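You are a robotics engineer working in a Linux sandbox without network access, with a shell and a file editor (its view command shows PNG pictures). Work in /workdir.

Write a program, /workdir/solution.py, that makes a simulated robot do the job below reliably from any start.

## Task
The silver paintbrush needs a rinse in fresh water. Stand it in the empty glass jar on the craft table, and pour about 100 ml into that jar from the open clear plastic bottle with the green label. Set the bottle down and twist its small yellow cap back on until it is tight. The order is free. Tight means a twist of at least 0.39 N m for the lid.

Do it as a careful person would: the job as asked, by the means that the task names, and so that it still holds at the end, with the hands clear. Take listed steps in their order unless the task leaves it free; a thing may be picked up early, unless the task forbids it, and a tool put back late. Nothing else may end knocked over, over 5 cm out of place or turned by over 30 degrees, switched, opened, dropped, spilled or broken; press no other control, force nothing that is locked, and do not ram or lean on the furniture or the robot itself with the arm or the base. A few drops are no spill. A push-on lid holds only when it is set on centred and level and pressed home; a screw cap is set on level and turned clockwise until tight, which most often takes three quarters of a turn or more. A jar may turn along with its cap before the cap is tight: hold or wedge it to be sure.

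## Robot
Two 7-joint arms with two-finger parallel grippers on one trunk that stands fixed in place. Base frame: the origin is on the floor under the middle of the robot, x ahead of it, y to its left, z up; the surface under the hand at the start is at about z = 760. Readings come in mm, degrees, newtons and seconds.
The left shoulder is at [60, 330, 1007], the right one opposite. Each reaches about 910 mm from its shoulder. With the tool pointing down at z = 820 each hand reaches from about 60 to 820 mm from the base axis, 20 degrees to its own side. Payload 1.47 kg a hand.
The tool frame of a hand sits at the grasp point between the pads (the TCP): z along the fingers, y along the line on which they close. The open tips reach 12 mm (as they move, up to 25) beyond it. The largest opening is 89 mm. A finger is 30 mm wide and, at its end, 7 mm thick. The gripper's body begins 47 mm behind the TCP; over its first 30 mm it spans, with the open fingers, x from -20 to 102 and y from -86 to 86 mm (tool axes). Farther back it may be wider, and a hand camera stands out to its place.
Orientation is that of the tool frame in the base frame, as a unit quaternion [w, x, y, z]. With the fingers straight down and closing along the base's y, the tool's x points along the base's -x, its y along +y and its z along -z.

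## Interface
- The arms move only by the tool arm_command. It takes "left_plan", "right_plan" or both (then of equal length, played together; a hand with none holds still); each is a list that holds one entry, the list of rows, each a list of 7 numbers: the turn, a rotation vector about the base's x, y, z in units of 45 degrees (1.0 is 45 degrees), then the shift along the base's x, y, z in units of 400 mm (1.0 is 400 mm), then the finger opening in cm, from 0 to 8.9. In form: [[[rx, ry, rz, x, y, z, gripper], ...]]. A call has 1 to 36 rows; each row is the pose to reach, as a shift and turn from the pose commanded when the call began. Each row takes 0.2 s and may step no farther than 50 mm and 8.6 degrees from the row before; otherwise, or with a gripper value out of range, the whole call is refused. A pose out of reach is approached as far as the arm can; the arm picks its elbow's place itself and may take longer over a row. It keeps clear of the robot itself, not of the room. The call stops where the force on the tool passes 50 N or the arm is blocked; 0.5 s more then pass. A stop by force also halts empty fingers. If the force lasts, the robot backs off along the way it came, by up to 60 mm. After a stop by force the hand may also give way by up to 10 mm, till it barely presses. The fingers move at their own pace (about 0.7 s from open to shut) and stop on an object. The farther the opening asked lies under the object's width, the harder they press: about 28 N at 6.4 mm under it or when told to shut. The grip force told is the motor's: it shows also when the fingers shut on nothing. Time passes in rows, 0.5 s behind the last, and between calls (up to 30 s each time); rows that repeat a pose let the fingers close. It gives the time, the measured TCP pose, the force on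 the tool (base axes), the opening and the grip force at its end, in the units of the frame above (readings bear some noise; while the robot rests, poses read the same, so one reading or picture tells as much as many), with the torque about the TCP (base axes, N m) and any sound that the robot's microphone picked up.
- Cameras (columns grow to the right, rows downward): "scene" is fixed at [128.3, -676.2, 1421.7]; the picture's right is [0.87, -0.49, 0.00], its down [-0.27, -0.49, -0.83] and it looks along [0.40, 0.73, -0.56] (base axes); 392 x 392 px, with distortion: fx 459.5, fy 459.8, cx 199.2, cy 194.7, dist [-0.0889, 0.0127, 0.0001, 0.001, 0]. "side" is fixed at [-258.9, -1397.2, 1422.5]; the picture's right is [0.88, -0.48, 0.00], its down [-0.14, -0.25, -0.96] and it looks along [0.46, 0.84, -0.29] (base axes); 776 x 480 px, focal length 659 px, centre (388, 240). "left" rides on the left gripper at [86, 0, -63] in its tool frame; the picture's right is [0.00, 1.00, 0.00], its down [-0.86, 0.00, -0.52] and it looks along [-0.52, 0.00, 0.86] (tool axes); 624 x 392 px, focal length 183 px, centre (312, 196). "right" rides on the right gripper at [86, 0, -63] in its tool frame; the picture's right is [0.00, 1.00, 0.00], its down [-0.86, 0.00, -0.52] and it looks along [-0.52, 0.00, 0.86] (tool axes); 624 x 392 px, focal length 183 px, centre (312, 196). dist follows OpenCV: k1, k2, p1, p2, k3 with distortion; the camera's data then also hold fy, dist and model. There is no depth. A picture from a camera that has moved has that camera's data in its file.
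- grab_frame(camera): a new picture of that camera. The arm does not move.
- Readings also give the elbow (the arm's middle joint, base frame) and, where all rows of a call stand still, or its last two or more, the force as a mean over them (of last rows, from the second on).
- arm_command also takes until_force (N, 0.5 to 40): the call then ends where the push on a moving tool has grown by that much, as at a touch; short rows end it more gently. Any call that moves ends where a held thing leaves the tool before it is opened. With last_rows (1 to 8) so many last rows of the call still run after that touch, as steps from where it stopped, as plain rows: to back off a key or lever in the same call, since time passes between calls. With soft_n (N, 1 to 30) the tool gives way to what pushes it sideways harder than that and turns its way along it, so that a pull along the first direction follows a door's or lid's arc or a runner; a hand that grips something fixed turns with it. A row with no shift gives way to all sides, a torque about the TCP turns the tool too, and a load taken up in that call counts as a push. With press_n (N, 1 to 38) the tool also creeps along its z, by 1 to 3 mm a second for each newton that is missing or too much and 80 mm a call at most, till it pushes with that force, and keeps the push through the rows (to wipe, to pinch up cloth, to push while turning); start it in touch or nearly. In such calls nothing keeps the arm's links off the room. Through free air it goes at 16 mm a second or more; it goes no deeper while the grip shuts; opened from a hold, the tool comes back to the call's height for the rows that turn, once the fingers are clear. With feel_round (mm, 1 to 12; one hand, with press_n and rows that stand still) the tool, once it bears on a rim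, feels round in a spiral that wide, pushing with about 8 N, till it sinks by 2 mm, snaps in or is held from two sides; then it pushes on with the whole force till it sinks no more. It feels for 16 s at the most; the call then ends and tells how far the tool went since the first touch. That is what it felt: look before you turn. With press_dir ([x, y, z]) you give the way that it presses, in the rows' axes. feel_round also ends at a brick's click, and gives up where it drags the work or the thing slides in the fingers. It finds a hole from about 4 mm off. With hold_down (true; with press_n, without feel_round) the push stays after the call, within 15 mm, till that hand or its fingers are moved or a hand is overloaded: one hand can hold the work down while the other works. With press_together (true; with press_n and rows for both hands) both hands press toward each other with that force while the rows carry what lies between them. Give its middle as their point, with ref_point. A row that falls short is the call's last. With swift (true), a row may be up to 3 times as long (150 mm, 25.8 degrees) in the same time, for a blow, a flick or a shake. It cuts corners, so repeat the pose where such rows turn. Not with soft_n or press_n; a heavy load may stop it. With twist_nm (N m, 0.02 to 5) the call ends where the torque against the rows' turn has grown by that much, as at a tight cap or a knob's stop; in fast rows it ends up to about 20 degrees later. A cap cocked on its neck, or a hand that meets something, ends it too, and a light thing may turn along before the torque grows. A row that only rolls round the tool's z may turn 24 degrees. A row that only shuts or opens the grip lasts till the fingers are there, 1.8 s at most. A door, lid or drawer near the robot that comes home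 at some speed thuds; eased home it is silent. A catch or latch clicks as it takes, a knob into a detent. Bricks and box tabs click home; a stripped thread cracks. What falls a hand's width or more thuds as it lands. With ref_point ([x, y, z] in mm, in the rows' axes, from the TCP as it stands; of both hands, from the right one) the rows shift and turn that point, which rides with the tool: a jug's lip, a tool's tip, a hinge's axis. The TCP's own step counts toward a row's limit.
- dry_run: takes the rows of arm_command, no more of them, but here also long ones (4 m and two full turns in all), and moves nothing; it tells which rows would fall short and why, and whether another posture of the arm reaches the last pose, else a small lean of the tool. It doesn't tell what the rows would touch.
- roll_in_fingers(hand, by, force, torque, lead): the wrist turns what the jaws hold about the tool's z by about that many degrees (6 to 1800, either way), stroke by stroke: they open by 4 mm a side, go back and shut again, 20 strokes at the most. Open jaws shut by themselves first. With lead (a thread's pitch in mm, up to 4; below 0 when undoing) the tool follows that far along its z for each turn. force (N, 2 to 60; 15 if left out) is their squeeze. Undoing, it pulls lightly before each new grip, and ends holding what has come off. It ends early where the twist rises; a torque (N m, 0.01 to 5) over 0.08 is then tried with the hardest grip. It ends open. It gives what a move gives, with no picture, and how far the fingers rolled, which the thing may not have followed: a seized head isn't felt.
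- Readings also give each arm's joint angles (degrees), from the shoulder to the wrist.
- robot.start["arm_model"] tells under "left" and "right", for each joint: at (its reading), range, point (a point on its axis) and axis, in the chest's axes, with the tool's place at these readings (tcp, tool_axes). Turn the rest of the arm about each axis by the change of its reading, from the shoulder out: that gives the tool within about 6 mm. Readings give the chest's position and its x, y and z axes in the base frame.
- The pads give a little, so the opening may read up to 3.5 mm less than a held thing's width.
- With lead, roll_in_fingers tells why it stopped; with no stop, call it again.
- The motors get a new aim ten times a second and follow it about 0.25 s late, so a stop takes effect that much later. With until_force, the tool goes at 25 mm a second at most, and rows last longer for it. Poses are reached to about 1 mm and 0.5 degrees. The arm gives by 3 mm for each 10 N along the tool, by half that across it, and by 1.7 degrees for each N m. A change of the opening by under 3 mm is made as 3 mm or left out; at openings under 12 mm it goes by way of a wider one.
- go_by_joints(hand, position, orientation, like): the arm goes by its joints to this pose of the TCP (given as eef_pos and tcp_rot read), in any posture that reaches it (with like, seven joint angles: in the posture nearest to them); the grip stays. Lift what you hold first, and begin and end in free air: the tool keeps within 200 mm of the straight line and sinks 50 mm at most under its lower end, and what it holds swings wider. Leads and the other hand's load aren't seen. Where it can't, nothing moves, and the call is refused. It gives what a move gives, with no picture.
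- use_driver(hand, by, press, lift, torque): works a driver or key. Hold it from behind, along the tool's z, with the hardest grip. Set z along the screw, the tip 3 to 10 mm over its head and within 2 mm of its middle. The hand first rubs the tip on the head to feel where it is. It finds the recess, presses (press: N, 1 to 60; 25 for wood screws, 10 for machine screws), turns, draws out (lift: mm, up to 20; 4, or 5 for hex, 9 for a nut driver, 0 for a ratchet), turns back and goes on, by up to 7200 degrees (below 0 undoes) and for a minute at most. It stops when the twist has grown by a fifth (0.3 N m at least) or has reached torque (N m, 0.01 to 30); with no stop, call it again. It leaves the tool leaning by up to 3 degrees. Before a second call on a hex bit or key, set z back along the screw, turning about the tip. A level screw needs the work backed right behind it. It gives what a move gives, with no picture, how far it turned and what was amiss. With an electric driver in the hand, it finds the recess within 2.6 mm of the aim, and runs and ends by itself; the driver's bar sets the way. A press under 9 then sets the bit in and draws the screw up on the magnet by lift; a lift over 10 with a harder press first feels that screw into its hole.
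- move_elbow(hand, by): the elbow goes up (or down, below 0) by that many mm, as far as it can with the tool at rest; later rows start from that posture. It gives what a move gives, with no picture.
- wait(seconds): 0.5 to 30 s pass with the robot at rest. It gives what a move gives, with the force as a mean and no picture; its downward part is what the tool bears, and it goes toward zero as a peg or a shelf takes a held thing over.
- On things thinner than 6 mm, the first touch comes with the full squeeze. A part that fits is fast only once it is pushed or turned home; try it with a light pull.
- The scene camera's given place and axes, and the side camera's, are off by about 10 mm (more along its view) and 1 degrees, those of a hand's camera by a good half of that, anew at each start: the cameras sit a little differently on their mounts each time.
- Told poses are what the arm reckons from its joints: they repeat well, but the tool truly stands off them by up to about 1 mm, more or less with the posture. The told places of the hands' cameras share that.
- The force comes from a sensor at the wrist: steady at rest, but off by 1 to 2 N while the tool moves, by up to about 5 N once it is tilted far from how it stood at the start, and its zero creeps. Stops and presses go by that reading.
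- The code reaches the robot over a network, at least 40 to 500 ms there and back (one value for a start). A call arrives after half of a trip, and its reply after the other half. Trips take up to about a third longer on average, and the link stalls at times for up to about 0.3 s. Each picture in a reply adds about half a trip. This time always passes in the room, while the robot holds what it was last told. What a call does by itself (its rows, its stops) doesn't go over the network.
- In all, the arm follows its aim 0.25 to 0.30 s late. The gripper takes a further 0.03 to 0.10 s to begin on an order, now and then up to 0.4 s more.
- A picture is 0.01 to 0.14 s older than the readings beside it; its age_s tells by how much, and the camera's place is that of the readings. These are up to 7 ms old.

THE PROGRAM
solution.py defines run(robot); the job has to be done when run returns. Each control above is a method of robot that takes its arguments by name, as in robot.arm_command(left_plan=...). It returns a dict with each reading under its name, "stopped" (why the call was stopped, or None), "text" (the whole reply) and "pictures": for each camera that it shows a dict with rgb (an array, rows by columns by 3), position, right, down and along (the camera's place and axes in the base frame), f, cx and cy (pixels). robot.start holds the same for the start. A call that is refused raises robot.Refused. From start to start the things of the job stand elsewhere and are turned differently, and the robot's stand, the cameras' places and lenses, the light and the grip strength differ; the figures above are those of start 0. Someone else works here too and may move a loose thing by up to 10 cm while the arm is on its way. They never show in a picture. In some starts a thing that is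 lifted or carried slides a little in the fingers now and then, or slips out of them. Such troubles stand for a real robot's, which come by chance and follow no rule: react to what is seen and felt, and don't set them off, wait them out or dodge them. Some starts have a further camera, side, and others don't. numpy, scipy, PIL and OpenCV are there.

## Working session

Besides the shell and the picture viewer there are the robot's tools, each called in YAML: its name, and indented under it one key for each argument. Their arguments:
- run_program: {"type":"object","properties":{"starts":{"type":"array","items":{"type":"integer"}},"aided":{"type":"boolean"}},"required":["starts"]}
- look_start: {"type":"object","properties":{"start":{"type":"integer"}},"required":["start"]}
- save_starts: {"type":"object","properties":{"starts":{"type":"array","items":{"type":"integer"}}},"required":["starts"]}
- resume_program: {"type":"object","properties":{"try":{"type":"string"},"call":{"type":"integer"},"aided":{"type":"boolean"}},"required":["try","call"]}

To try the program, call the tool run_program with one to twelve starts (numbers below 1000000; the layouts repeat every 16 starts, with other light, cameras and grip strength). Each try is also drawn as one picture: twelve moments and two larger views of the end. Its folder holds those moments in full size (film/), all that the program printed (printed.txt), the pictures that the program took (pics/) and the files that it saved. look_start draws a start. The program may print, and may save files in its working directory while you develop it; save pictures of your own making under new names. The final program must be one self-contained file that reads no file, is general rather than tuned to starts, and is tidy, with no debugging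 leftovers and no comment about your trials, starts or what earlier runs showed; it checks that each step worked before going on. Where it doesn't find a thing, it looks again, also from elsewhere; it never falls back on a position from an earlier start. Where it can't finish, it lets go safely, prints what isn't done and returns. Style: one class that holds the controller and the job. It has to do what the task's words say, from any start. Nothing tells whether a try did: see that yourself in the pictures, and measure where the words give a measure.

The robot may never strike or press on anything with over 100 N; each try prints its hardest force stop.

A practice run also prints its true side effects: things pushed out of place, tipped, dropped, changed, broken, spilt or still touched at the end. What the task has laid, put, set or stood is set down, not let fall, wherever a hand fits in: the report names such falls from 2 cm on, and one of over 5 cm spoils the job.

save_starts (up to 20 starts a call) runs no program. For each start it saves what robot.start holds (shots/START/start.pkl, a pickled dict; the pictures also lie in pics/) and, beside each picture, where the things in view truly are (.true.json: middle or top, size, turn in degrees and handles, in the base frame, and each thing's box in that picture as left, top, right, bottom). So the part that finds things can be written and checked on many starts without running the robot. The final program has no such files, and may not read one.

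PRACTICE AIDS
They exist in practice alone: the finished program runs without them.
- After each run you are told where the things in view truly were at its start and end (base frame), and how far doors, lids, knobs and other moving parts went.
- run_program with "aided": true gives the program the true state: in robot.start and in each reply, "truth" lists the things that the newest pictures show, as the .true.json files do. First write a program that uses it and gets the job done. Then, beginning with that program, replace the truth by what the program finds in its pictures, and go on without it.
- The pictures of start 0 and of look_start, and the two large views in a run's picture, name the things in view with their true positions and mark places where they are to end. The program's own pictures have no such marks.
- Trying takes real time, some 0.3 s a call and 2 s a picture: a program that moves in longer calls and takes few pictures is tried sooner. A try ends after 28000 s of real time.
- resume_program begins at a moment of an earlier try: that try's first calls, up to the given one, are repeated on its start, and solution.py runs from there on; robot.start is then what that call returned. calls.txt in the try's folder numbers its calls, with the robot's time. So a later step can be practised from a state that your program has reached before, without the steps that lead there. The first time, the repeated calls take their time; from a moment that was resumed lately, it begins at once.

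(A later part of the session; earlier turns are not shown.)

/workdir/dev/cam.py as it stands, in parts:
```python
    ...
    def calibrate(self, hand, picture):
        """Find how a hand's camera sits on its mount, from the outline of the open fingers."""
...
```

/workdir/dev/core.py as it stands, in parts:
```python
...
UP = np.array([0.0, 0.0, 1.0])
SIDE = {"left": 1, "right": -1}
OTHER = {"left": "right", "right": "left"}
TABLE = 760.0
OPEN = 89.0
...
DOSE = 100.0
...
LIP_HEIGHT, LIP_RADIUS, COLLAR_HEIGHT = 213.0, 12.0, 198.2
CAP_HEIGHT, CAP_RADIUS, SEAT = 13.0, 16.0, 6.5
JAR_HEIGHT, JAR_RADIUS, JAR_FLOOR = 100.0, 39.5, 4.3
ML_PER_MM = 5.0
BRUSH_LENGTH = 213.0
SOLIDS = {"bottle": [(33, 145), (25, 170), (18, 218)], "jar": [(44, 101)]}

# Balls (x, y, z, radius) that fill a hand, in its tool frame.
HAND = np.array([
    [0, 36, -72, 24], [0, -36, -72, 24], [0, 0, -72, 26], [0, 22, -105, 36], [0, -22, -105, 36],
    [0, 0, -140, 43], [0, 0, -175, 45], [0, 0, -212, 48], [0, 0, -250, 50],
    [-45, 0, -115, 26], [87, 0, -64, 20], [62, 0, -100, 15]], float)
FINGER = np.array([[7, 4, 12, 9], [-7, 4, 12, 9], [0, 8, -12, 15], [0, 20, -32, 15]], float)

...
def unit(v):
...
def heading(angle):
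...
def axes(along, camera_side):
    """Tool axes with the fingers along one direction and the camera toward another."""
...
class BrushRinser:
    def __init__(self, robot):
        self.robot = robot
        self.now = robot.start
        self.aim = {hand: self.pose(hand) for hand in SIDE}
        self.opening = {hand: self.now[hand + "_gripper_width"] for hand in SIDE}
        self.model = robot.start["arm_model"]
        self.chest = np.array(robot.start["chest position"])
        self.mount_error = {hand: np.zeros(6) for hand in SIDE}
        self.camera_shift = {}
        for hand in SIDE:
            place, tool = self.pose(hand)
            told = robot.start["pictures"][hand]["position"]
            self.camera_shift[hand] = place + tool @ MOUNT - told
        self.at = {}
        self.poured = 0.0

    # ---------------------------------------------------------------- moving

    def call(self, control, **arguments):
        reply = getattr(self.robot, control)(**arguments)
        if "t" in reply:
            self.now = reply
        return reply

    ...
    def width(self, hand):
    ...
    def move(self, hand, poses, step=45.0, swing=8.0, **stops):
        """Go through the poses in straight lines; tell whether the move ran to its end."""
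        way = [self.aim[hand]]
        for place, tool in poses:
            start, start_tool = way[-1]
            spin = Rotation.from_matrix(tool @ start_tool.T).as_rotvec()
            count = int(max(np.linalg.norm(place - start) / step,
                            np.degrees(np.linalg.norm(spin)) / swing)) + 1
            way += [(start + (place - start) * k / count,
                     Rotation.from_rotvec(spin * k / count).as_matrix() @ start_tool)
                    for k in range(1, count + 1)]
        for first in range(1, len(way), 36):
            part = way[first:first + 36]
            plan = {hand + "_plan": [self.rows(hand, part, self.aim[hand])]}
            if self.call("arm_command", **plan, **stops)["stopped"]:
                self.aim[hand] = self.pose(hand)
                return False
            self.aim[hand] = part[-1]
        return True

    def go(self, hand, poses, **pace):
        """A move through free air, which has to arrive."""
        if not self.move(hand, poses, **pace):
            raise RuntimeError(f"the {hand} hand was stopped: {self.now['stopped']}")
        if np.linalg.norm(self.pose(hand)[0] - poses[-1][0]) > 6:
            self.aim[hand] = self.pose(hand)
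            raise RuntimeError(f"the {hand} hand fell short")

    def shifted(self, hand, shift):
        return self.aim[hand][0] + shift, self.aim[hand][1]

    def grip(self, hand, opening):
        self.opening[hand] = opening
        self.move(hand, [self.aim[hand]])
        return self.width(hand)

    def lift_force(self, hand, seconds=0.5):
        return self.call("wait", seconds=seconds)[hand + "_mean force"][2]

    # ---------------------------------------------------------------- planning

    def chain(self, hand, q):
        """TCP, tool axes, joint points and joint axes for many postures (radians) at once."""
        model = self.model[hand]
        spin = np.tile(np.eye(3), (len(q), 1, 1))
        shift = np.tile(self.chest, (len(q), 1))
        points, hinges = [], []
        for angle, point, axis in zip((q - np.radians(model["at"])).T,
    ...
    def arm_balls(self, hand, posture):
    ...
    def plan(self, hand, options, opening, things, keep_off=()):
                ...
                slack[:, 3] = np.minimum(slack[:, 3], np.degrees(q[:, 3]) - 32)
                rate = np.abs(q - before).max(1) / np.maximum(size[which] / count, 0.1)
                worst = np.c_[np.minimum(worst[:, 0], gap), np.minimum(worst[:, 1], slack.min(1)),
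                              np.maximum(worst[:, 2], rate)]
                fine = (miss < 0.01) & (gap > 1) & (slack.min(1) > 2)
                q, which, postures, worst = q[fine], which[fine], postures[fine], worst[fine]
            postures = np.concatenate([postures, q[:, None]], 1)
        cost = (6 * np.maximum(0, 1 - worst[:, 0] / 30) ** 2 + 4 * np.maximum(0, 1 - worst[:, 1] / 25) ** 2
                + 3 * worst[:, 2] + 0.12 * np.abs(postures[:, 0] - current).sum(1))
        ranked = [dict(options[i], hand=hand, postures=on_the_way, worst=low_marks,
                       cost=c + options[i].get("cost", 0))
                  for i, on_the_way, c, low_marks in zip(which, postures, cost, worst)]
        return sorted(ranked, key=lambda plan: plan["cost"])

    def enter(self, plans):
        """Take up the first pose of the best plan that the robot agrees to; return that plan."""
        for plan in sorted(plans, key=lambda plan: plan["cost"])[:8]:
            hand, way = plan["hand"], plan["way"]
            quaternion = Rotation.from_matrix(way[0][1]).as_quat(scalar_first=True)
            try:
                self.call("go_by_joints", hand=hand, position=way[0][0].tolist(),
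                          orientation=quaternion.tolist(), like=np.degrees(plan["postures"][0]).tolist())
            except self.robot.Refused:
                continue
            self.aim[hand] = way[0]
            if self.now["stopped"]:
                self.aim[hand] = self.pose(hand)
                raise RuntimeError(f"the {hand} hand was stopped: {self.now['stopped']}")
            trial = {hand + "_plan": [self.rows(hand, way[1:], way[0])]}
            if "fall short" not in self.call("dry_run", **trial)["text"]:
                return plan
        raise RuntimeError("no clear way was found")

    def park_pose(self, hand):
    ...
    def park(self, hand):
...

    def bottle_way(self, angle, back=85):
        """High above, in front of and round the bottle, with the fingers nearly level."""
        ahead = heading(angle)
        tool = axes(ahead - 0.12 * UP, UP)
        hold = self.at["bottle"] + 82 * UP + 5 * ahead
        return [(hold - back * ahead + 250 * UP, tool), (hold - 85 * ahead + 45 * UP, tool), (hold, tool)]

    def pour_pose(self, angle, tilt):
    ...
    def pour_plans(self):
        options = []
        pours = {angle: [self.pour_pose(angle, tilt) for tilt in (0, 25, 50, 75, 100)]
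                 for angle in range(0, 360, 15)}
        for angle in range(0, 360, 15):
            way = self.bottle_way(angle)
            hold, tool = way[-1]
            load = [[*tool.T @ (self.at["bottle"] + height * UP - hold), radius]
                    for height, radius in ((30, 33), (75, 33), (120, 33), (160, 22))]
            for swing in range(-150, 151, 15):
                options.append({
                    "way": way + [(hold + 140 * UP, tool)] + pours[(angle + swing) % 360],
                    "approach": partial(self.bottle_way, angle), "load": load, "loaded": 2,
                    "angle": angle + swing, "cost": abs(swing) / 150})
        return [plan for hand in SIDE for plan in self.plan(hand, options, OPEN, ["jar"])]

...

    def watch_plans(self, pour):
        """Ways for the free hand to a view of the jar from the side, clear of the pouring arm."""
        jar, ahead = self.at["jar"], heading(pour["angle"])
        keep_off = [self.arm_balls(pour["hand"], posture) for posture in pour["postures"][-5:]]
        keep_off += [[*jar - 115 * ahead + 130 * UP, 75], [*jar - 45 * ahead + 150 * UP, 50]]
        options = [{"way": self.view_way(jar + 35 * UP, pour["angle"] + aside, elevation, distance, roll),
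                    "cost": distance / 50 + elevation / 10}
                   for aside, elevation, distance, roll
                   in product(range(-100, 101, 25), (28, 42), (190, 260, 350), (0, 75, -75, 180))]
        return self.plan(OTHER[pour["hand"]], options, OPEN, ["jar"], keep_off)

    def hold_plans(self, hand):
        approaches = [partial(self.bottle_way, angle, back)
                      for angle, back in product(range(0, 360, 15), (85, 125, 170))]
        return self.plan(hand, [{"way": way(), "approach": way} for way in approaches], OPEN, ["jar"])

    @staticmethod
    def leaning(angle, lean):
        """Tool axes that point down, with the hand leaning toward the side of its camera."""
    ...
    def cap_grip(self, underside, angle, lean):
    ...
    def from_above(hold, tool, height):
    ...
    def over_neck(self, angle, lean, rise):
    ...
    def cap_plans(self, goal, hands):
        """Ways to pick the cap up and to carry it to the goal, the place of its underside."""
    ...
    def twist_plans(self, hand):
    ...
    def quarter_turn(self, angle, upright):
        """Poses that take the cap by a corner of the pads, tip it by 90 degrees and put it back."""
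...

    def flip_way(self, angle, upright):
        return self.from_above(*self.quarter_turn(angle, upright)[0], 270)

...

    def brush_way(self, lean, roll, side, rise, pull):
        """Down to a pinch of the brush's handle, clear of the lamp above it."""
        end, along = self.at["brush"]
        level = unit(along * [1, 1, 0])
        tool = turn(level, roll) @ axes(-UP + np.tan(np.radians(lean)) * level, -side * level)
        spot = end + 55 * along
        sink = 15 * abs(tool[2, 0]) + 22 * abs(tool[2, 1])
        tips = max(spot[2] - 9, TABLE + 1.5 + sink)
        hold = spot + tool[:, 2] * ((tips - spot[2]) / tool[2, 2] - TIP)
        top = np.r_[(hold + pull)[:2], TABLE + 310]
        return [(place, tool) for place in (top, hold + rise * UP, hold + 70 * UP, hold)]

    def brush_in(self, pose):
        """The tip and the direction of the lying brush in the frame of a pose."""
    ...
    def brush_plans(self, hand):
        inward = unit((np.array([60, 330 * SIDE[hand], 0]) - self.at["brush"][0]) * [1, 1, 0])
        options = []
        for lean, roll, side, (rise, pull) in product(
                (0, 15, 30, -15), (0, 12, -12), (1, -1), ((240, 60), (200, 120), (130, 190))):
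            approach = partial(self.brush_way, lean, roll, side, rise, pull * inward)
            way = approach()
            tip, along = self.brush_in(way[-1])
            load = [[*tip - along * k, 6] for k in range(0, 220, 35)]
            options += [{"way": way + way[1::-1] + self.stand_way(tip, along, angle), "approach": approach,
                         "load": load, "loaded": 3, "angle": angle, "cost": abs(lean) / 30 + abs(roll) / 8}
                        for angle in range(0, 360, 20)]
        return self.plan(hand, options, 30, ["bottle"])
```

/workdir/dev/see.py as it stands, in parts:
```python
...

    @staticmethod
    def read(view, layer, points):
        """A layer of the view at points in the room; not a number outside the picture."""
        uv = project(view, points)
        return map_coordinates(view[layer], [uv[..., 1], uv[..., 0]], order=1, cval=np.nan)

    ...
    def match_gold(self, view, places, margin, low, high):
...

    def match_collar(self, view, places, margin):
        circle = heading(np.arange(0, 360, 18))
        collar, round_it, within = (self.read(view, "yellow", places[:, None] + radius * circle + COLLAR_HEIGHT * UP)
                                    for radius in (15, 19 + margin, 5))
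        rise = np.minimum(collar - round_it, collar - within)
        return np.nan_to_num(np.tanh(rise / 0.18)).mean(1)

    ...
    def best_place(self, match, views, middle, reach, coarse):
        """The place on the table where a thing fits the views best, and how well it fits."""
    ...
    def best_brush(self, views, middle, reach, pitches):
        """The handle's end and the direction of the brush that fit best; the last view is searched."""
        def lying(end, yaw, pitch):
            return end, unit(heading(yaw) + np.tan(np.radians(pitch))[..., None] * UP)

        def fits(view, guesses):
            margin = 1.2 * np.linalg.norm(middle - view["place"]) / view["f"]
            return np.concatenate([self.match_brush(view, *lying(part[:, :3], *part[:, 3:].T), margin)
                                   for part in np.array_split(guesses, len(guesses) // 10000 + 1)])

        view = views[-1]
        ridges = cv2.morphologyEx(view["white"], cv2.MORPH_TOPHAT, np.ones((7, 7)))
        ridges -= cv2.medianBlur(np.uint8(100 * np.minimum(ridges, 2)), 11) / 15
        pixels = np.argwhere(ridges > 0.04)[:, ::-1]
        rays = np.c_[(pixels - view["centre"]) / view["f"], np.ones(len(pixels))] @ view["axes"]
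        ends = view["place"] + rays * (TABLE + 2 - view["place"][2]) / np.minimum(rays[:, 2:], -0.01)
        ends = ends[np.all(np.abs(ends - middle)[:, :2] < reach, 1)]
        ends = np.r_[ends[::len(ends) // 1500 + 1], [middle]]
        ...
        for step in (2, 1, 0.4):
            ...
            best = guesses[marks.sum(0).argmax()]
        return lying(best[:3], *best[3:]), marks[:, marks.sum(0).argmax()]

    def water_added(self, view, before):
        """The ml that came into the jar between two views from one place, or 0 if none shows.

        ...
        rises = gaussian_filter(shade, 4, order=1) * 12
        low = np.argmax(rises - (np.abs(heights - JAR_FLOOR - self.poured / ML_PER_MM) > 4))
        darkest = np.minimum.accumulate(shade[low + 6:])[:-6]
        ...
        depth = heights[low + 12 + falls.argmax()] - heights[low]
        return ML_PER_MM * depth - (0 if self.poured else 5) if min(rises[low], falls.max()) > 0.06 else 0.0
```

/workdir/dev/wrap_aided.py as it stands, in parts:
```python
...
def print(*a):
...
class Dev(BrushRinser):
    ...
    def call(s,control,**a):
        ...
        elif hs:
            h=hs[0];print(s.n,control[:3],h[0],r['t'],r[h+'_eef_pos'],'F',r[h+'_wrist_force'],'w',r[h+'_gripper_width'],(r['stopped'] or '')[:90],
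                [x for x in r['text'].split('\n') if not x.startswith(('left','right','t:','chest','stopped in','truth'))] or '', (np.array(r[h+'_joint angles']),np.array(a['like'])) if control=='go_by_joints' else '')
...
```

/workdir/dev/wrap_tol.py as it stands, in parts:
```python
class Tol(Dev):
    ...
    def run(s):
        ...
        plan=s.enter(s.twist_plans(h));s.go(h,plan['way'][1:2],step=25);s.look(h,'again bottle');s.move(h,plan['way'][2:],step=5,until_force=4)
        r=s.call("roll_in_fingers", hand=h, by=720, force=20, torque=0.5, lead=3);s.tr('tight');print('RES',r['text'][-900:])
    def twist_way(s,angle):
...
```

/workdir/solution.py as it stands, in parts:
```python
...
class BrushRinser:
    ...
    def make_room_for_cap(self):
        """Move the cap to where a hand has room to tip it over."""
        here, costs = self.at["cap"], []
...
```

```bash
cd /workdir/dev; mkdir -p old; cp core.py job.py see.py cam.py wrap_aided.py old/; python - <<'EOF'
s=open('core.py').read()
s=s.replace('''SOLIDS = {"bottle": [(33, 145), (25, 170), (18, 218)], "jar": [(44, 101)]}
''','''SOLIDS = {"bottle": [(33, 145), (25, 170), (18, 218)], "jar": [(44, 101)]}

# How well a thing must fit a picture near its last place, how well anywhere, and the search step.
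FITS = {"jar": (0.4, 0.64, 8), "bottle": (0.45, 0.7, 3), "capped": (0.3, 0.42, 4),
        "cap": (0.25, 0.4, 6), "brush": (0.45, 0.72, None)}
TABLE_MIDDLE, TABLE_REACH = np.array([480.0, 0.0, TABLE]), (310, 600)
LOOKOUTS = [(470, 100), (470, -100), (330, 260), (330, -260), (470, 360), (470, -360)]
''')
s=s.replace('''        self.at = {}
        self.poured = 0.0
''','''        self.at = {}
        self.unsure = {"jar", "bottle", "cap", "brush"}
        self.brush_views = []
        self.poured = 0.0
        self.capped = False
        self.cap_flipped = False
        self.exits = {}
        self.variety = 0.0
        self.dice = np.random.default_rng(0)
''')
a=s.index('    def go(self');b=s.index('    def shifted')
s=s[:a]+'''    def go(self, hand, poses, **pace):
        """A move through free air, which has to arrive."""
        if not self.move(hand, poses, **pace):
            raise RuntimeError(f"the {hand} hand was stopped: {self.now['stopped']}")
        if np.linalg.norm(self.aim[hand][0] - poses[-1][0]) > 1:
            raise RuntimeError(f"the {hand} hand fell short")

    def touch(self, hand, place, force):
        """Feel toward a place until the hand is held up twice at one spot; tell whether it was."""
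        for count in range(5):
            start = self.aim[hand][0]
            if self.move(hand, [(place, self.aim[hand][1])], step=4, until_force=force):
                return False
            if count and np.linalg.norm(self.aim[hand][0] - start) < 4:
                break
        return True

'''+s[b:]
s=s.replace('''            self.aim[hand] = part[-1]
        return True
''','''            arrived = np.linalg.norm(self.pose(hand)[0] - part[-1][0]) < 6
            self.aim[hand] = part[-1] if arrived else self.pose(hand)
        return True
''')
a=s.index('    def lift_force');b=s.index('    # ---------------------------------------------------------------- planning')
s=s[:a]+s[b:]
s=s.replace('''                + 3 * worst[:, 2] + 0.12 * np.abs(postures[:, 0] - current).sum(1))
        ranked = [dict(options[i], hand=hand, postures=on_the_way, worst=low_marks,
                       cost=c + options[i].get("cost", 0))
                  for i, on_the_way, c, low_marks in zip(which, postures, cost, worst)]
''','''                + 3 * worst[:, 2] + 0.12 * np.abs(postures[:, 0] - current).sum(1)
                + self.dice.uniform(0, self.variety, len(q)))
        ranked = [dict(options[i], hand=hand, postures=on_the_way, cost=c + options[i].get("cost", 0))
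                  for i, on_the_way, c in zip(which, postures, cost)]
''')
s=s.replace('''    def bottle_way(self, angle, back=85):
        """High above, in front of and round the bottle, with the fingers nearly level."""
        ahead = heading(angle)
        tool = axes(ahead - 0.12 * UP, UP)
        hold = self.at["bottle"] + 82 * UP + 5 * ahead
        return [(hold - back * ahead + 250 * UP, tool), (hold - 85 * ahead + 45 * UP, tool), (hold, tool)]
''','''    def bottle_way(self, angle, stations=((85, 250), (62, 115))):
        """From stations (behind, above) to a grip round the bottle, with the fingers nearly level."""
        ahead = heading(angle)
        tool = axes(ahead - 0.12 * UP, UP)
        hold = self.at["bottle"] + 82 * UP + 5 * ahead
        return [(hold - behind * ahead + above * UP, tool) for behind, above in (*stations, (0, 0))]
''')
s=s.replace('''    def hold_plans(self, hand):
        approaches = [partial(self.bottle_way, angle, back)
                      for angle, back in product(range(0, 360, 15), (85, 125, 170))]
        return self.plan(hand, [{"way": way(), "approach": way} for way in approaches], OPEN, ["jar"])
''','''    def hold_plans(self, hand, twist):
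        """Ways to hold the bottle that leave room for the other hand's twist."""
        approaches = [partial(self.bottle_way, angle, ((behind, 250), (85, 45)))
                      for angle, behind in product(range(0, 360, 15), (85, 125, 170))]
        keep_off = [self.arm_balls(twist["hand"], twist["postures"][-1])[2 * len(FINGER):]]
        options = [{"way": way(), "approach": way} for way in approaches]
        return self.plan(hand, options, OPEN, ["jar"], keep_off)
''')
s=s.replace('''    def watch_plans(self, pour):
        """Ways for the free hand to a view of the jar from the side, clear of the pouring arm."""
        jar, ahead = self.at["jar"], heading(pour["angle"])
        keep_off = [self.arm_balls(pour["hand"], posture) for posture in pour["postures"][-5:]]
''','''    def watch_plans(self, work):
        """Ways for the free hand to a view of the jar from the side, clear of the working arm."""
        jar, ahead = self.at["jar"], heading(work["angle"])
        keep_off = [self.arm_balls(work["hand"], posture) for posture in work["postures"][-5:]]
''').replace('pour["angle"] + aside','work["angle"] + aside').replace('OTHER[pour["hand"]]','OTHER[work["hand"]]')
open('core.py','w').write(s)

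s=open('cam.py').read()
s+='''
    def look(self, hand):
        return self.view(hand, self.call("grab_frame", camera=hand)["pictures"][hand])
'''
open('cam.py','w').write(s)

s=open('see.py').read()
s=s.replace('''    def match_collar(''','''    def match_capped(self, view, places, margin):
        return self.match_gold(view, places, margin, COLLAR_HEIGHT - 2, LIP_HEIGHT + 5)

    def match_collar(''')
s+='''
    def shows_open_side(self, view):
        """A cap that lies open side up has a bright rim round a dark inside."""
        rim, inside = (self.read(view, "light", self.at["cap"] + CAP_HEIGHT * UP
                                 + radius * heading(np.arange(0, 360, 15))) for radius in (14.5, 8))
        return np.median(rim) - np.median(inside) > 0.15

    def bottle_has_slid(self, hand):
        """The collar shows in the hand's own camera only once the bottle has slid far down."""
        view, (place, tool) = self.look(hand), self.pose(hand)
        frame = tool @ axes(heading(0) - 0.12 * UP, UP).T
        middles = np.array(list(product(range(-23, 14, 2), range(-6, 7, 2), np.arange(34, 103, 1.5))))
        arc = heading(np.arange(90, 271, 12))
        on, *off = (self.read(view, "gold", place + (middles[:, None] + radius * arc + rise * UP) @ frame.T)
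                    for radius, rise in ((15.5, 0), (19, -5), (11, 6)))
        return np.nan_to_num(on - np.maximum(*off)).mean(1).max() > 0.35

    def brush_stands(self, view, before):
        """Tell whether a slim thing that leans from floor to rim has come into the jar."""
        change = dict(view, light=np.abs(view["light"] - before["light"]))
        out = heading(np.arange(0, 360, 3))[:, None]
        along = 72 * out + 98 * UP
        line = self.at["jar"] - 36 * out + JAR_FLOOR * UP + np.linspace(0.35, 1.3, 20)[:, None] * along
        sideways = 11 * unit(np.cross(along, view["place"] - line))
        on, *off = (self.read(change, "light", line + k * sideways) for k in (0, 1, -1))
        return np.mean(on - np.maximum(*off) > 0.03, 1).max() > 0.5

    def locate(self, name, views, near):
        """Look for a thing near its last place or all over the table; tell whether it was seen."""
        middle, reach = (self.at[name], 125) if near else (TABLE_MIDDLE, TABLE_REACH)
        if name == "brush":
            place, along, fits = self.best_brush(views, middle, reach, [5])
            if fits.max() < FITS[name][not near]:
                return False
            same = near and np.linalg.norm(place - self.at[name]) < 30
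            self.brush_views = (self.brush_views if same else []) + views
            if same:
                place, along, _ = self.best_brush(self.brush_views, place, 10, np.arange(0, 17, 1.5))
            self.brush_along = along
        else:
            kinds = [name] if name != "bottle" else ["capped", "bottle"][::1 if self.capped else -1]
            for kind in kinds[:1 if near else 2]:
                place, fits = self.best_place(getattr(self, "match_" + kind), views, middle, reach, FITS[kind][2])
                if fits.max() > FITS[kind][not near]:
                    break
            else:
                return False
            if name == "bottle":
                self.capped = kind == "capped"
        self.at[name] = place
        self.unsure.discard(name)
        return True

    def find(self, *names):
        """Look for the things whose places are in doubt, from one lookout after another."""
        for name in [name for name in names if name in self.unsure]:
            last = self.at.get(name, TABLE_MIDDLE)
            for spot in sorted(LOOKOUTS, key=lambda spot: np.linalg.norm(spot - last[:2])):
                hand = "left" if spot[1] > 0 else "right"
                options = [{"way": [(np.r_[spot, TABLE + 310], self.leaning(180 + swing, 0))] * 2,
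                            "cost": abs(swing) / 20} for swing in range(-60, 61, 30)]
                plans = self.plan(hand, options, OPEN, [])
                if plans:
                    self.enter(plans)
                    view = self.look(hand)
                    self.park(hand)
                    if self.locate(name, [view], False):
                        break
            else:
                raise LookupError(f"the {name} is nowhere to be seen")
            if name == "cap":
                self.cap_flipped = self.shows_open_side(view)

    def confirm(self, hand, name):
        """Look at a thing once more and refine its place, which must still suit the plan."""
        view, before = self.look(hand), self.at[name]
        if not self.locate(name, [view], True):
            self.unsure.add(name)
            raise RuntimeError(f"the {name} is not where it was")
        if np.linalg.norm(self.at[name] - before) > (30 if name == "brush" else 12):
            raise RuntimeError(f"the {name} has moved")
        if name == "cap" and np.linalg.norm(view["place"] - before) < 240:
            expected, self.cap_flipped = self.cap_flipped, self.shows_open_side(view)
            if self.cap_flipped != expected:
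                raise RuntimeError("the cap lies the other way up")
        return view
'''
s=s.replace("        return lying(best[:3], *best[3:]), marks[:, marks.sum(0).argmax()]","        return *lying(best[:3], *best[3:]), marks[:, marks.sum(0).argmax()]")
open('see.py','w').write(s)
s=open('core.py').read()
s=s.replace('        end, along = self.at["brush"]\n','        end, along = self.at["brush"], self.brush_along\n').replace('self.at["brush"][0]','self.at["brush"]').replace("        self.brush_views = []\n","        self.brush_along, self.brush_views = None, []\n")
open('core.py','w').write(s)
EOF
cat > job.py <<'EOF'

    # ---------------------------------------------------------------- handling

    def note_exit(self, hand, opening, out=None):
        """Remember how a hand gets clear: it opens, then takes a way out or just backs off and up."""
        self.exits.pop(hand, None)
        self.exits[hand] = {"opening": opening, "out": out, "carried": []}

    def withdraw(self, hand):
        """Put back what the hand still carries, let go and park."""
        way = self.exits.pop(hand)
        if way["carried"]:
            hold, *onward = way["carried"]
            self.move(hand, onward[::-1], step=25, swing=5)
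            self.touch(hand, hold[0] - 10 * UP, 4)
        self.grip(hand, way["opening"])
        height = max(290, self.aim[hand][0][2] - TABLE + 100)
        self.move(hand, way["out"] or self.from_above(*self.aim[hand], height)[1::-1], step=20)
        self.park(hand)
        self.grip(hand, OPEN)

    def take(self, name, plans, opening, widths, eye=None):
        """Grip a thing, looking at it twice on the way there; return the plan that was followed."""
        plan = self.enter(plans)
        hand = plan["hand"]
        way = [self.aim[hand]]
        self.note_exit(hand, opening, way[::-1])
        self.confirm(eye or hand, name)
        self.grip(hand, opening)
        for pose in plan["approach"]()[1:-1]:
            self.go(hand, [pose], step=35)
            way.append(pose)
            self.note_exit(hand, opening, way[::-1])
        self.confirm(eye or hand, name)
        hold = plan["approach"]()[-1]
        self.move(hand, [hold], step=5, until_force=6)
        if np.linalg.norm(self.aim[hand][0] - hold[0]) > 5:
            raise RuntimeError(f"the fingers did not get round the {name}")
        if not widths[0] < self.grip(hand, 0) < widths[1]:
            raise RuntimeError(f"the fingers missed the {name}")
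        return plan

    def check_hold(self, hand, name):
        if self.width(hand) < {"bottle": 20, "cap": 27, "brush": 3}[name]:
            self.note_exit(hand, self.exits[hand]["opening"])
            self.unsure.add(name)
            raise RuntimeError(f"the {name} has slipped out")

    def carry(self, hand, name, poses, step=30):
        """Move a gripped thing, remembering the way back."""
        for pose in poses:
            self.exits[hand]["carried"].append(self.aim[hand])
            try:
                self.go(hand, [pose], step=step, swing=6)
            finally:
                self.check_hold(hand, name)

    def watch_jar(self, work):
        """Bring the free hand's camera beside the jar; return that hand and its view."""
        hand = OTHER[work["hand"]]
        above, post = self.enter(self.watch_plans(work))["way"]
        self.note_exit(hand, OPEN, [above])
        self.confirm(hand, "jar")
        self.go(hand, [post], step=30)
        return hand, self.confirm(hand, "jar")

    # ---------------------------------------------------------------- the water

    def dose(self, hand, watcher, pose_at):
        """Tip the bottle little by little while the other hand's camera watches the level."""
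        before, already = self.confirm(watcher, "jar"), self.poured
        tilt, readings, forces = POUR_READY, [(self.now["t"], already)], []

        def gauge():
            view = self.look(watcher)
            place, fits = self.best_place(self.match_jar, [view], self.at["jar"], 12, 4)
            if fits[0] < 0.25 or np.linalg.norm(place - self.at["jar"]) > 8:
                self.unsure.add("jar")
                raise RuntimeError("the jar has moved")
            forces.append(self.now[hand + "_wrist_force"][2])
            weighed = ML_PER_NEWTON * (np.mean(forces[-3:]) - np.mean(forces[:6]))
            added = self.water_added(view, before, already)
            if added or weighed > 70:
                self.poured = already + (added or weighed)
            readings.append((self.now["t"], self.poured))
            since, earlier = readings[-3:][0]
            return max(self.poured - earlier, 0) / max(self.now["t"] - since, 1)

        rate = 0
        try:
            while self.poured < 0.9 * DOSE:
                while self.poured + 1.2 * rate < DOSE:
                    if tilt > 104:
                        raise LookupError("no more water comes out of the bottle")
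                    flowing = self.poured > already + 10
                    tilt += 0.7 * (rate < 4) if flowing else 3 if tilt < 72 else 1.5
                    self.go(hand, [pose_at(tilt)] * (2 if flowing else 7))
                    rate = gauge()
                self.go(hand, [pose_at(tilt - 10)] * 12, swing=5)
                gauge()
                tilt, rate = tilt - 1.5, 0
        finally:
            self.move(hand, [pose_at(max(tilt - 10, POUR_READY)), pose_at(POUR_READY)], step=15, swing=5)

    def pour(self):
        self.find("bottle", "jar")
        plan = self.take("bottle", self.pour_plans(), OPEN, (55, 65))
        hand, pose_at = plan["hand"], partial(self.pour_pose, plan["angle"])

        def bring(poses):
            self.carry(hand, "bottle", poses, step=22)
            if self.bottle_has_slid(hand):
                raise RuntimeError("the bottle has slid in the fingers")

        bring([self.shifted(hand, 140 * UP)])
        bring([pose_at(0)])
        watcher, _ = self.watch_jar(plan)
        bring([pose_at(tilt) for tilt in (0, 12, 25, 37, 45, POUR_READY)])
        self.dose(hand, watcher, pose_at)

    # ---------------------------------------------------------------- the cap

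    def fetch_cap(self, goal, hands):
        """Pick the cap up and hold it with its underside at the goal."""
        plan = self.take("cap", self.cap_plans(goal, hands), 50, (28, 35))
        hand = plan["hand"]
        hold, tool = self.aim[hand]
        self.carry(hand, "cap", [(hold + 20 * UP, tool), *plan["way"][3:]], step=45)
        return plan

    def make_room_for_cap(self):
        """Move the cap to where a hand has room to tip it over."""
        here, costs = self.at["cap"], []
        spots = [np.array([x, y, TABLE]) for x in (300, 360, 420) for y in range(-240, 301, 60)]
        for spot in spots:
            self.at["cap"] = spot
            costs.append(self.least_cost(self.flip_plans()) + np.linalg.norm(spot - here) / 100)
        self.at["cap"] = here
        spot = spots[np.argmin(costs)]
        in_the_way = any(np.linalg.norm(np.cross(self.at[name] - here, unit(spot - here))) < 110
                         and 0 < (self.at[name] - here) @ (spot - here) for name in SOLIDS)
        plan = self.fetch_cap(spot + (240 if in_the_way else 30) * UP, SIDE)
        hand = plan["hand"]
        self.carry(hand, "cap", [self.cap_grip(spot + 20 * UP, plan["angle"], plan["lean"])])
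        self.touch(hand, self.aim[hand][0] - 35 * UP, 3)
        self.note_exit(hand, 50)
        self.at["cap"] = spot

    def tip_cap(self):
        """Turn the cap closed side up: a quarter turn onto its edge, a new grip and another."""
        plans = self.flip_plans()
        if self.least_cost(plans) > 4 + self.variety:
            return self.make_room_for_cap()
        plan = self.take("cap", plans, 50, (28, 35))
        hand, angle = plan["hand"], plan["angle"]
        self.note_exit(hand, 50)
        self.unsure.add("cap")
        for upright in (False, True):
            poses = self.quarter_turn(angle, upright)
            if upright:
                near, hold = self.from_above(*poses[0], 0)[1:]
                self.go(hand, [self.shifted(hand, 35 * UP)], step=10)
                self.go(hand, [(near[0] + 10 * UP, near[1])], step=15, swing=6)
                self.move(hand, [near, hold], step=4, until_force=4)
                self.grip(hand, 0)
                self.check_hold(hand, "cap")
            self.move(hand, poses[1:-1], step=15, swing=6)
            self.move(hand, poses[-1:], step=2, swing=2, until_force=3)
            self.check_hold(hand, "cap")
            self.grip(hand, 50)

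    def seat_cap(self, plan):
        """Set the cap on the neck. It is on once it sits well below its height on the lip."""
        hand = plan["hand"]
        self.confirm(hand, "bottle")
        place, tool = self.over_neck(plan["angle"], plan["lean"], 8)
        heights = []
        for spot in (place + 5 * heading(plan["angle"]), place):
            self.carry(hand, "cap", [(np.r_[self.aim[hand][0][:2], spot[2]], tool), (spot, tool)], step=10)
            self.move(hand, [(spot - 30 * UP, tool)], step=1.5, until_force=3)
            self.check_hold(hand, "cap")
            heights.append(self.pose(hand)[0][2])
        if heights[0] - heights[1] < 4.5:
            rows = {hand + "_plan": [self.rows(hand, [self.aim[hand]] * 3, self.aim[hand])]}
            self.call("arm_command", **rows, press_n=9, feel_round=5, press_dir=[0, 0, -1])
            self.aim[hand] = self.pose(hand)
        if not 4.5 <= heights[0] - self.pose(hand)[0][2] < 12:
            self.exits[hand]["carried"].append((place, tool))
            raise RuntimeError("the cap did not sink onto the neck")
        self.capped = True
        self.note_exit(hand, 50)
        self.grip(hand, 50)
        self.go(hand, self.from_above(*self.aim[hand], 340)[1::-1], step=20)

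    def tighten(self, hand):
        plan = self.enter(self.twist_plans(hand))
        self.note_exit(hand, 50, plan["way"][:1])
        self.confirm(hand, "bottle")
        self.grip(hand, 50)
        self.go(hand, plan["approach"]()[1:2], step=25)
        self.confirm(hand, "bottle")
        hold = plan["approach"]()[2]
        self.note_exit(hand, 50)
        self.move(hand, [hold], step=5, until_force=4)
        if np.linalg.norm(self.aim[hand][0] - hold[0]) > 3:
            raise RuntimeError("the fingers did not get round the cap")
        reply = self.call("roll_in_fingers", hand=hand, by=720, force=20, torque=TIGHT, lead=3)
        self.aim[hand], self.opening[hand] = self.pose(hand), self.width(hand)
        if "torque asked for" not in (reply["stopped"] or "") or self.width(hand) < 42:
            raise RuntimeError(f"the cap did not come tight: {reply['stopped']}")

    def close_bottle(self):
        self.find("bottle", "jar")
        while not self.capped:
            self.find("cap")
            if not self.cap_flipped:
                break
            self.tip_cap()
            self.withdraw_all()
        twists = [plan for hand in SIDE for plan in self.twist_plans(hand)[:1]
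                  if self.hold_plans(OTHER[hand], plan)]
        if self.capped:
            plan = self.enter(twists)
            self.note_exit(plan["hand"], OPEN, plan["way"][:1])
        else:
            plan = self.fetch_cap(self.at["bottle"] + (LIP_HEIGHT + 40) * UP, [twist["hand"] for twist in twists])
        hand = plan["hand"]
        twist = next(twist for twist in twists if twist["hand"] == hand)
        self.take("bottle", self.hold_plans(OTHER[hand], twist), OPEN, (55, 65), eye=hand)
        if not self.capped:
            self.seat_cap(plan)
        self.tighten(hand)

    # ---------------------------------------------------------------- the brush

    def stand_brush(self):
        self.unsure.add("brush")
        self.find("brush", "jar")
        plan = self.take("brush", self.brush_plans("left") + self.brush_plans("right"), 30, (3, 14))
        hand = plan["hand"]
        way = partial(self.stand_way, *self.brush_in(self.aim[hand]), plan["angle"])
        self.carry(hand, "brush", self.exits[hand]["out"] + way()[:1], step=35)
        watcher, before = self.watch_jar(plan)
        self.carry(hand, "brush", way()[1:2], step=25)
        self.confirm(watcher, "jar")
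        over, inside, down, *out = way()[1:]
        self.carry(hand, "brush", [over])
        self.exits[hand]["carried"].append(over)
        self.move(hand, [inside, down], step=4, swing=2, until_force=3)
        self.check_hold(hand, "brush")
        if np.linalg.norm(self.aim[hand][0] - down[0]) > 30:
            raise RuntimeError("the brush did not go into the jar")
        self.note_exit(hand, 30, out)
        self.withdraw(hand)
        if not self.brush_stands(self.confirm(watcher, "jar"), before):
            raise RuntimeError("the brush is not seen in the jar")

    # ---------------------------------------------------------------- the job

    def withdraw_all(self):
        for hand in list(self.exits)[::-1]:
            try:
                self.withdraw(hand)
            except (RuntimeError, self.robot.Refused) as trouble:
                print(f"The {hand} hand could not be parked: {trouble}")

    def attempt(self, step):
        """Try a step again and again, by other ways each time; return what kept it from working."""
        for count in range(ATTEMPTS):
            self.variety = 0.4 * min(count, 4)
            try:
                return step()
            except LookupError as lack:
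                return str(lack)
            except (RuntimeError, self.robot.Refused) as setback:
                trouble = str(setback)
            finally:
                self.withdraw_all()
        return trouble

    def run(self):
        views = []
        for hand in SIDE:
            picture = self.robot.start["pictures"][hand]
            self.calibrate(hand, picture)
            views.append(self.view(hand, picture))
        for name in ("jar", "bottle", "cap"):
            self.locate(name, views, False)
        for hand in SIDE:
            self.note_exit(hand, OPEN, [self.aim[hand]])
        self.withdraw_all()
        for step, goal in ((self.pour, "pouring 100 ml into the jar"),
                           (self.close_bottle, "screwing the cap on"),
                           (self.stand_brush, "standing the brush in the jar")):
            trouble = self.attempt(step)
            if trouble:
                print(f"Not done: {goal} ({trouble}).")


def run(robot):
    BrushRinser(robot).run()
EOF
python - <<'EOF'
s=open('/workdir/dev/core.py').read()
s=s.replace("ML_PER_MM = 5.0\n","ML_PER_MM, ML_PER_NEWTON = 5.0, 102.0\nPOUR_READY = 56.0\nTIGHT = 0.5\nATTEMPTS = 15\n")
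a=s.index('    def flip_way');b=s.index('    def brush_way')
s=s[:a]+'''    def flip_way(self, angle):
        return self.from_above(*self.quarter_turn(angle, False)[0], 270)

    def flip_plans(self):
        options = []
        for angle in range(0, 360, 15):
            way = self.flip_way(angle) + self.quarter_turn(angle, False)[1:]
            options.append({"way": way + self.from_above(*way[-1], 290)[1::-1], "angle": angle,
                            "approach": partial(self.flip_way, angle)})
        return [plan for hand in SIDE for plan in self.plan(hand, options, 50, list(SOLIDS))]

'''+s[b:]
s=s.replace('''    def enter(self, plans):''','''    @staticmethod
    def least_cost(plans):
        return min([plan["cost"] for plan in plans], default=np.inf)

    def enter(self, plans):''')
open('/workdir/dev/core.py','w').write(s)
s=open('/workdir/dev/see.py').read()
s=s.replace("def water_added(self, view, before):","def water_added(self, view, before, already):").replace("self.poured / ML_PER_MM","already / ML_PER_MM").replace("(0 if self.poured else 5)","(0 if already else 5)")
open('/workdir/dev/see.py','w').write(s)
EOF
cat > tplan.py <<'EOF'
import sys,pickle,json,glob,time,numpy as np
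exec(''.join(open(f'/workdir/dev/{n}.py').read() for n in ('core','cam','see','job')))
np.set_printoptions(precision=0,suppress=True,linewidth=200)
class Fake:
    def __init__(s,i): s.start=pickle.load(open(f'/workdir/shots/{i}/start.pkl','rb'))
def truth(j,i):
    T={}
    for f in glob.glob(f'/workdir/shots/{i}/pics/*.true.json'):
        for o in json.load(open(f))['things']:T[o['name']]=o
    j.at={k:np.r_[T[n]['centre'][:2],760.] for k,n in (('jar','rinsing jar'),('bottle','water bottle'),('cap','lid')) if n in T}
    b=T['round paintbrush'];t=np.radians(9);d=heading(b['yaw'])*np.cos(t)+UP*np.sin(t)
    j.at['brush']=np.array(b['centre'])-106.5*d+2*UP;j.brush_along=d
def setq(j,h,q,o=89): j.now=dict(j.now);j.now[h+'_joint angles']=np.degrees(q);j.opening[h]=o
def mk(i):
    j=BrushRinser(Fake(i));truth(j,i);j.pq={}
    for h in SIDE:
        p=j.park_pose(h);pl=j.plan(h,[{'way':[p,p]}],89,[]);j.pq[h]=pl[0]['postures'][0];setq(j,h,j.pq[h])
    return j
def reset(j):
    for h in SIDE:setq(j,h,j.pq[h])
best=lambda P:min(P,key=lambda p:p['cost']) if P else None
def sh(P,*keys):
    p=best(P);return f"{p['hand'][0]}{len(P)}/{p['cost']:.1f}{[p[k] for k in keys] or ''}" if p else 'NONE'
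def whole(j):
    out=[];P=j.pour_plans();out+=['POUR',sh(P)]
    if P:p=best(P);setq(j,p['hand'],p['postures'][4],0);W=j.watch_plans(p);out+=['W',sh(W)]
    reset(j);tw=[plan for hand in SIDE for plan in j.twist_plans(hand)[:1] if j.hold_plans(OTHER[hand], plan)]
    C=j.cap_plans(j.at['bottle']+253*UP,[t['hand'] for t in tw]);out+=['| CAP',len(tw),sh(C,'lean')]
    if C:
        c=best(C);h=c['hand'];setq(j,h,c['postures'][-1],0);H=j.hold_plans(OTHER[h],[t for t in tw if t['hand']==h][0]);out+=['HOLD',sh(H)]
        if H:setq(j,OTHER[h],H[0]['postures'][-1],0);j.opening[h]=50;out+=['TW',sh(j.twist_plans(h))]
    reset(j);B=j.brush_plans('left')+j.brush_plans('right');out+=['| BRUSH',sh(B)]
    if B:b=best(B);setq(j,b['hand'],b['postures'][6],0);out+=['W',sh(j.watch_plans(b))]
    reset(j);return out
if __name__=='__main__':
    for i in range(int(sys.argv[1]),16,2):
        t=time.time();j=mk(i);print(i,*whole(j),round(time.time()-t),flush=True)
EOF
export OMP_NUM_THREADS=1 OPENBLAS_NUM_THREADS=1; python tplan.py 0 > a.txt & python tplan.py 1 > b.txt; wait; sort -n a.txt b.txt
```

```text
0 POUR r259/2.7 W l326/8.3 | CAP 2 r1625/0.8[0] HOLD l31/0.8 TW r94/0.6 | BRUSH r1773/1.2 W l80/9.1 17
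1 POUR r241/2.7 W l355/8.4 | CAP 2 r1490/0.9[0] HOLD l26/0.8 TW r76/0.6 | BRUSH r1091/1.3 W l177/8.4 15
2 POUR r166/3.0 W l263/8.6 | CAP 2 l856/2.6[0] HOLD r6/0.9 TW l71/0.4 | BRUSH r2007/1.0 W l159/8.6 17
3 POUR r192/3.1 W l215/8.6 | CAP 2 l1816/0.8[0] HOLD r12/0.9 TW l72/0.5 | BRUSH r1915/1.1 W NONE 18
4 POUR r252/2.6 W l252/8.5 | CAP 2 l602/4.3[12] HOLD r15/0.8 TW l92/0.6 | BRUSH r1141/1.2 W NONE 15
5 POUR r88/3.3 W l205/8.8 | CAP 2 l1578/0.8[0] HOLD r19/0.9 TW l77/0.4 | BRUSH r1578/1.1 W NONE 18
6 POUR r192/2.6 W l207/8.6 | CAP 2 l1284/1.6[0] HOLD r16/0.8 TW l75/0.5 | BRUSH r1600/1.2 W l35/9.4 17
7 POUR r237/2.7 W l357/8.3 | CAP 2 l1387/0.8[0] HOLD r8/0.8 TW l86/0.7 | BRUSH r1168/1.3 W l192/8.4 16
8 POUR r160/3.2 W l253/8.7 | CAP 1 l794/0.9[0] HOLD r22/0.9 TW l77/0.6 | BRUSH r1853/1.1 W l162/8.8 17
9 POUR l277/2.9 W r243/8.6 | CAP 2 r1235/0.9[0] HOLD l24/1.2 TW r59/0.7 | BRUSH l127/3.5 W r117/8.8 13
10 POUR r207/2.7 W l271/8.6 | CAP 2 l1561/0.6[0] HOLD r11/0.9 TW l90/0.5 | BRUSH r1976/1.2 W l127/8.7 18
11 POUR r267/2.7 W l283/8.4 | CAP 1 r479/1.2[0] HOLD l12/1.0 TW r76/0.5 | BRUSH r801/2.2 W l203/8.4 12
12 POUR r152/3.1 W l267/8.7 | CAP 2 r1221/1.0[0] HOLD l22/0.9 TW r64/0.6 | BRUSH r783/2.3 W l35/9.1 15
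13 POUR r196/2.5 W l271/8.5 | CAP 2 l1629/0.7[0] HOLD r13/0.9 TW l92/0.5 | BRUSH r1165/1.2 W NONE 15
14 POUR r250/2.6 W l241/8.6 | CAP 2 l309/5.4[24] HOLD r17/0.8 TW l81/0.7 | BRUSH r1742/1.2 W NONE 17
15 POUR l269/2.7 W r355/8.3 | CAP 2 r575/1.7[0] HOLD l9/0.9 TW r77/0.5 | BRUSH l603/2.5 W r186/8.6 13
```

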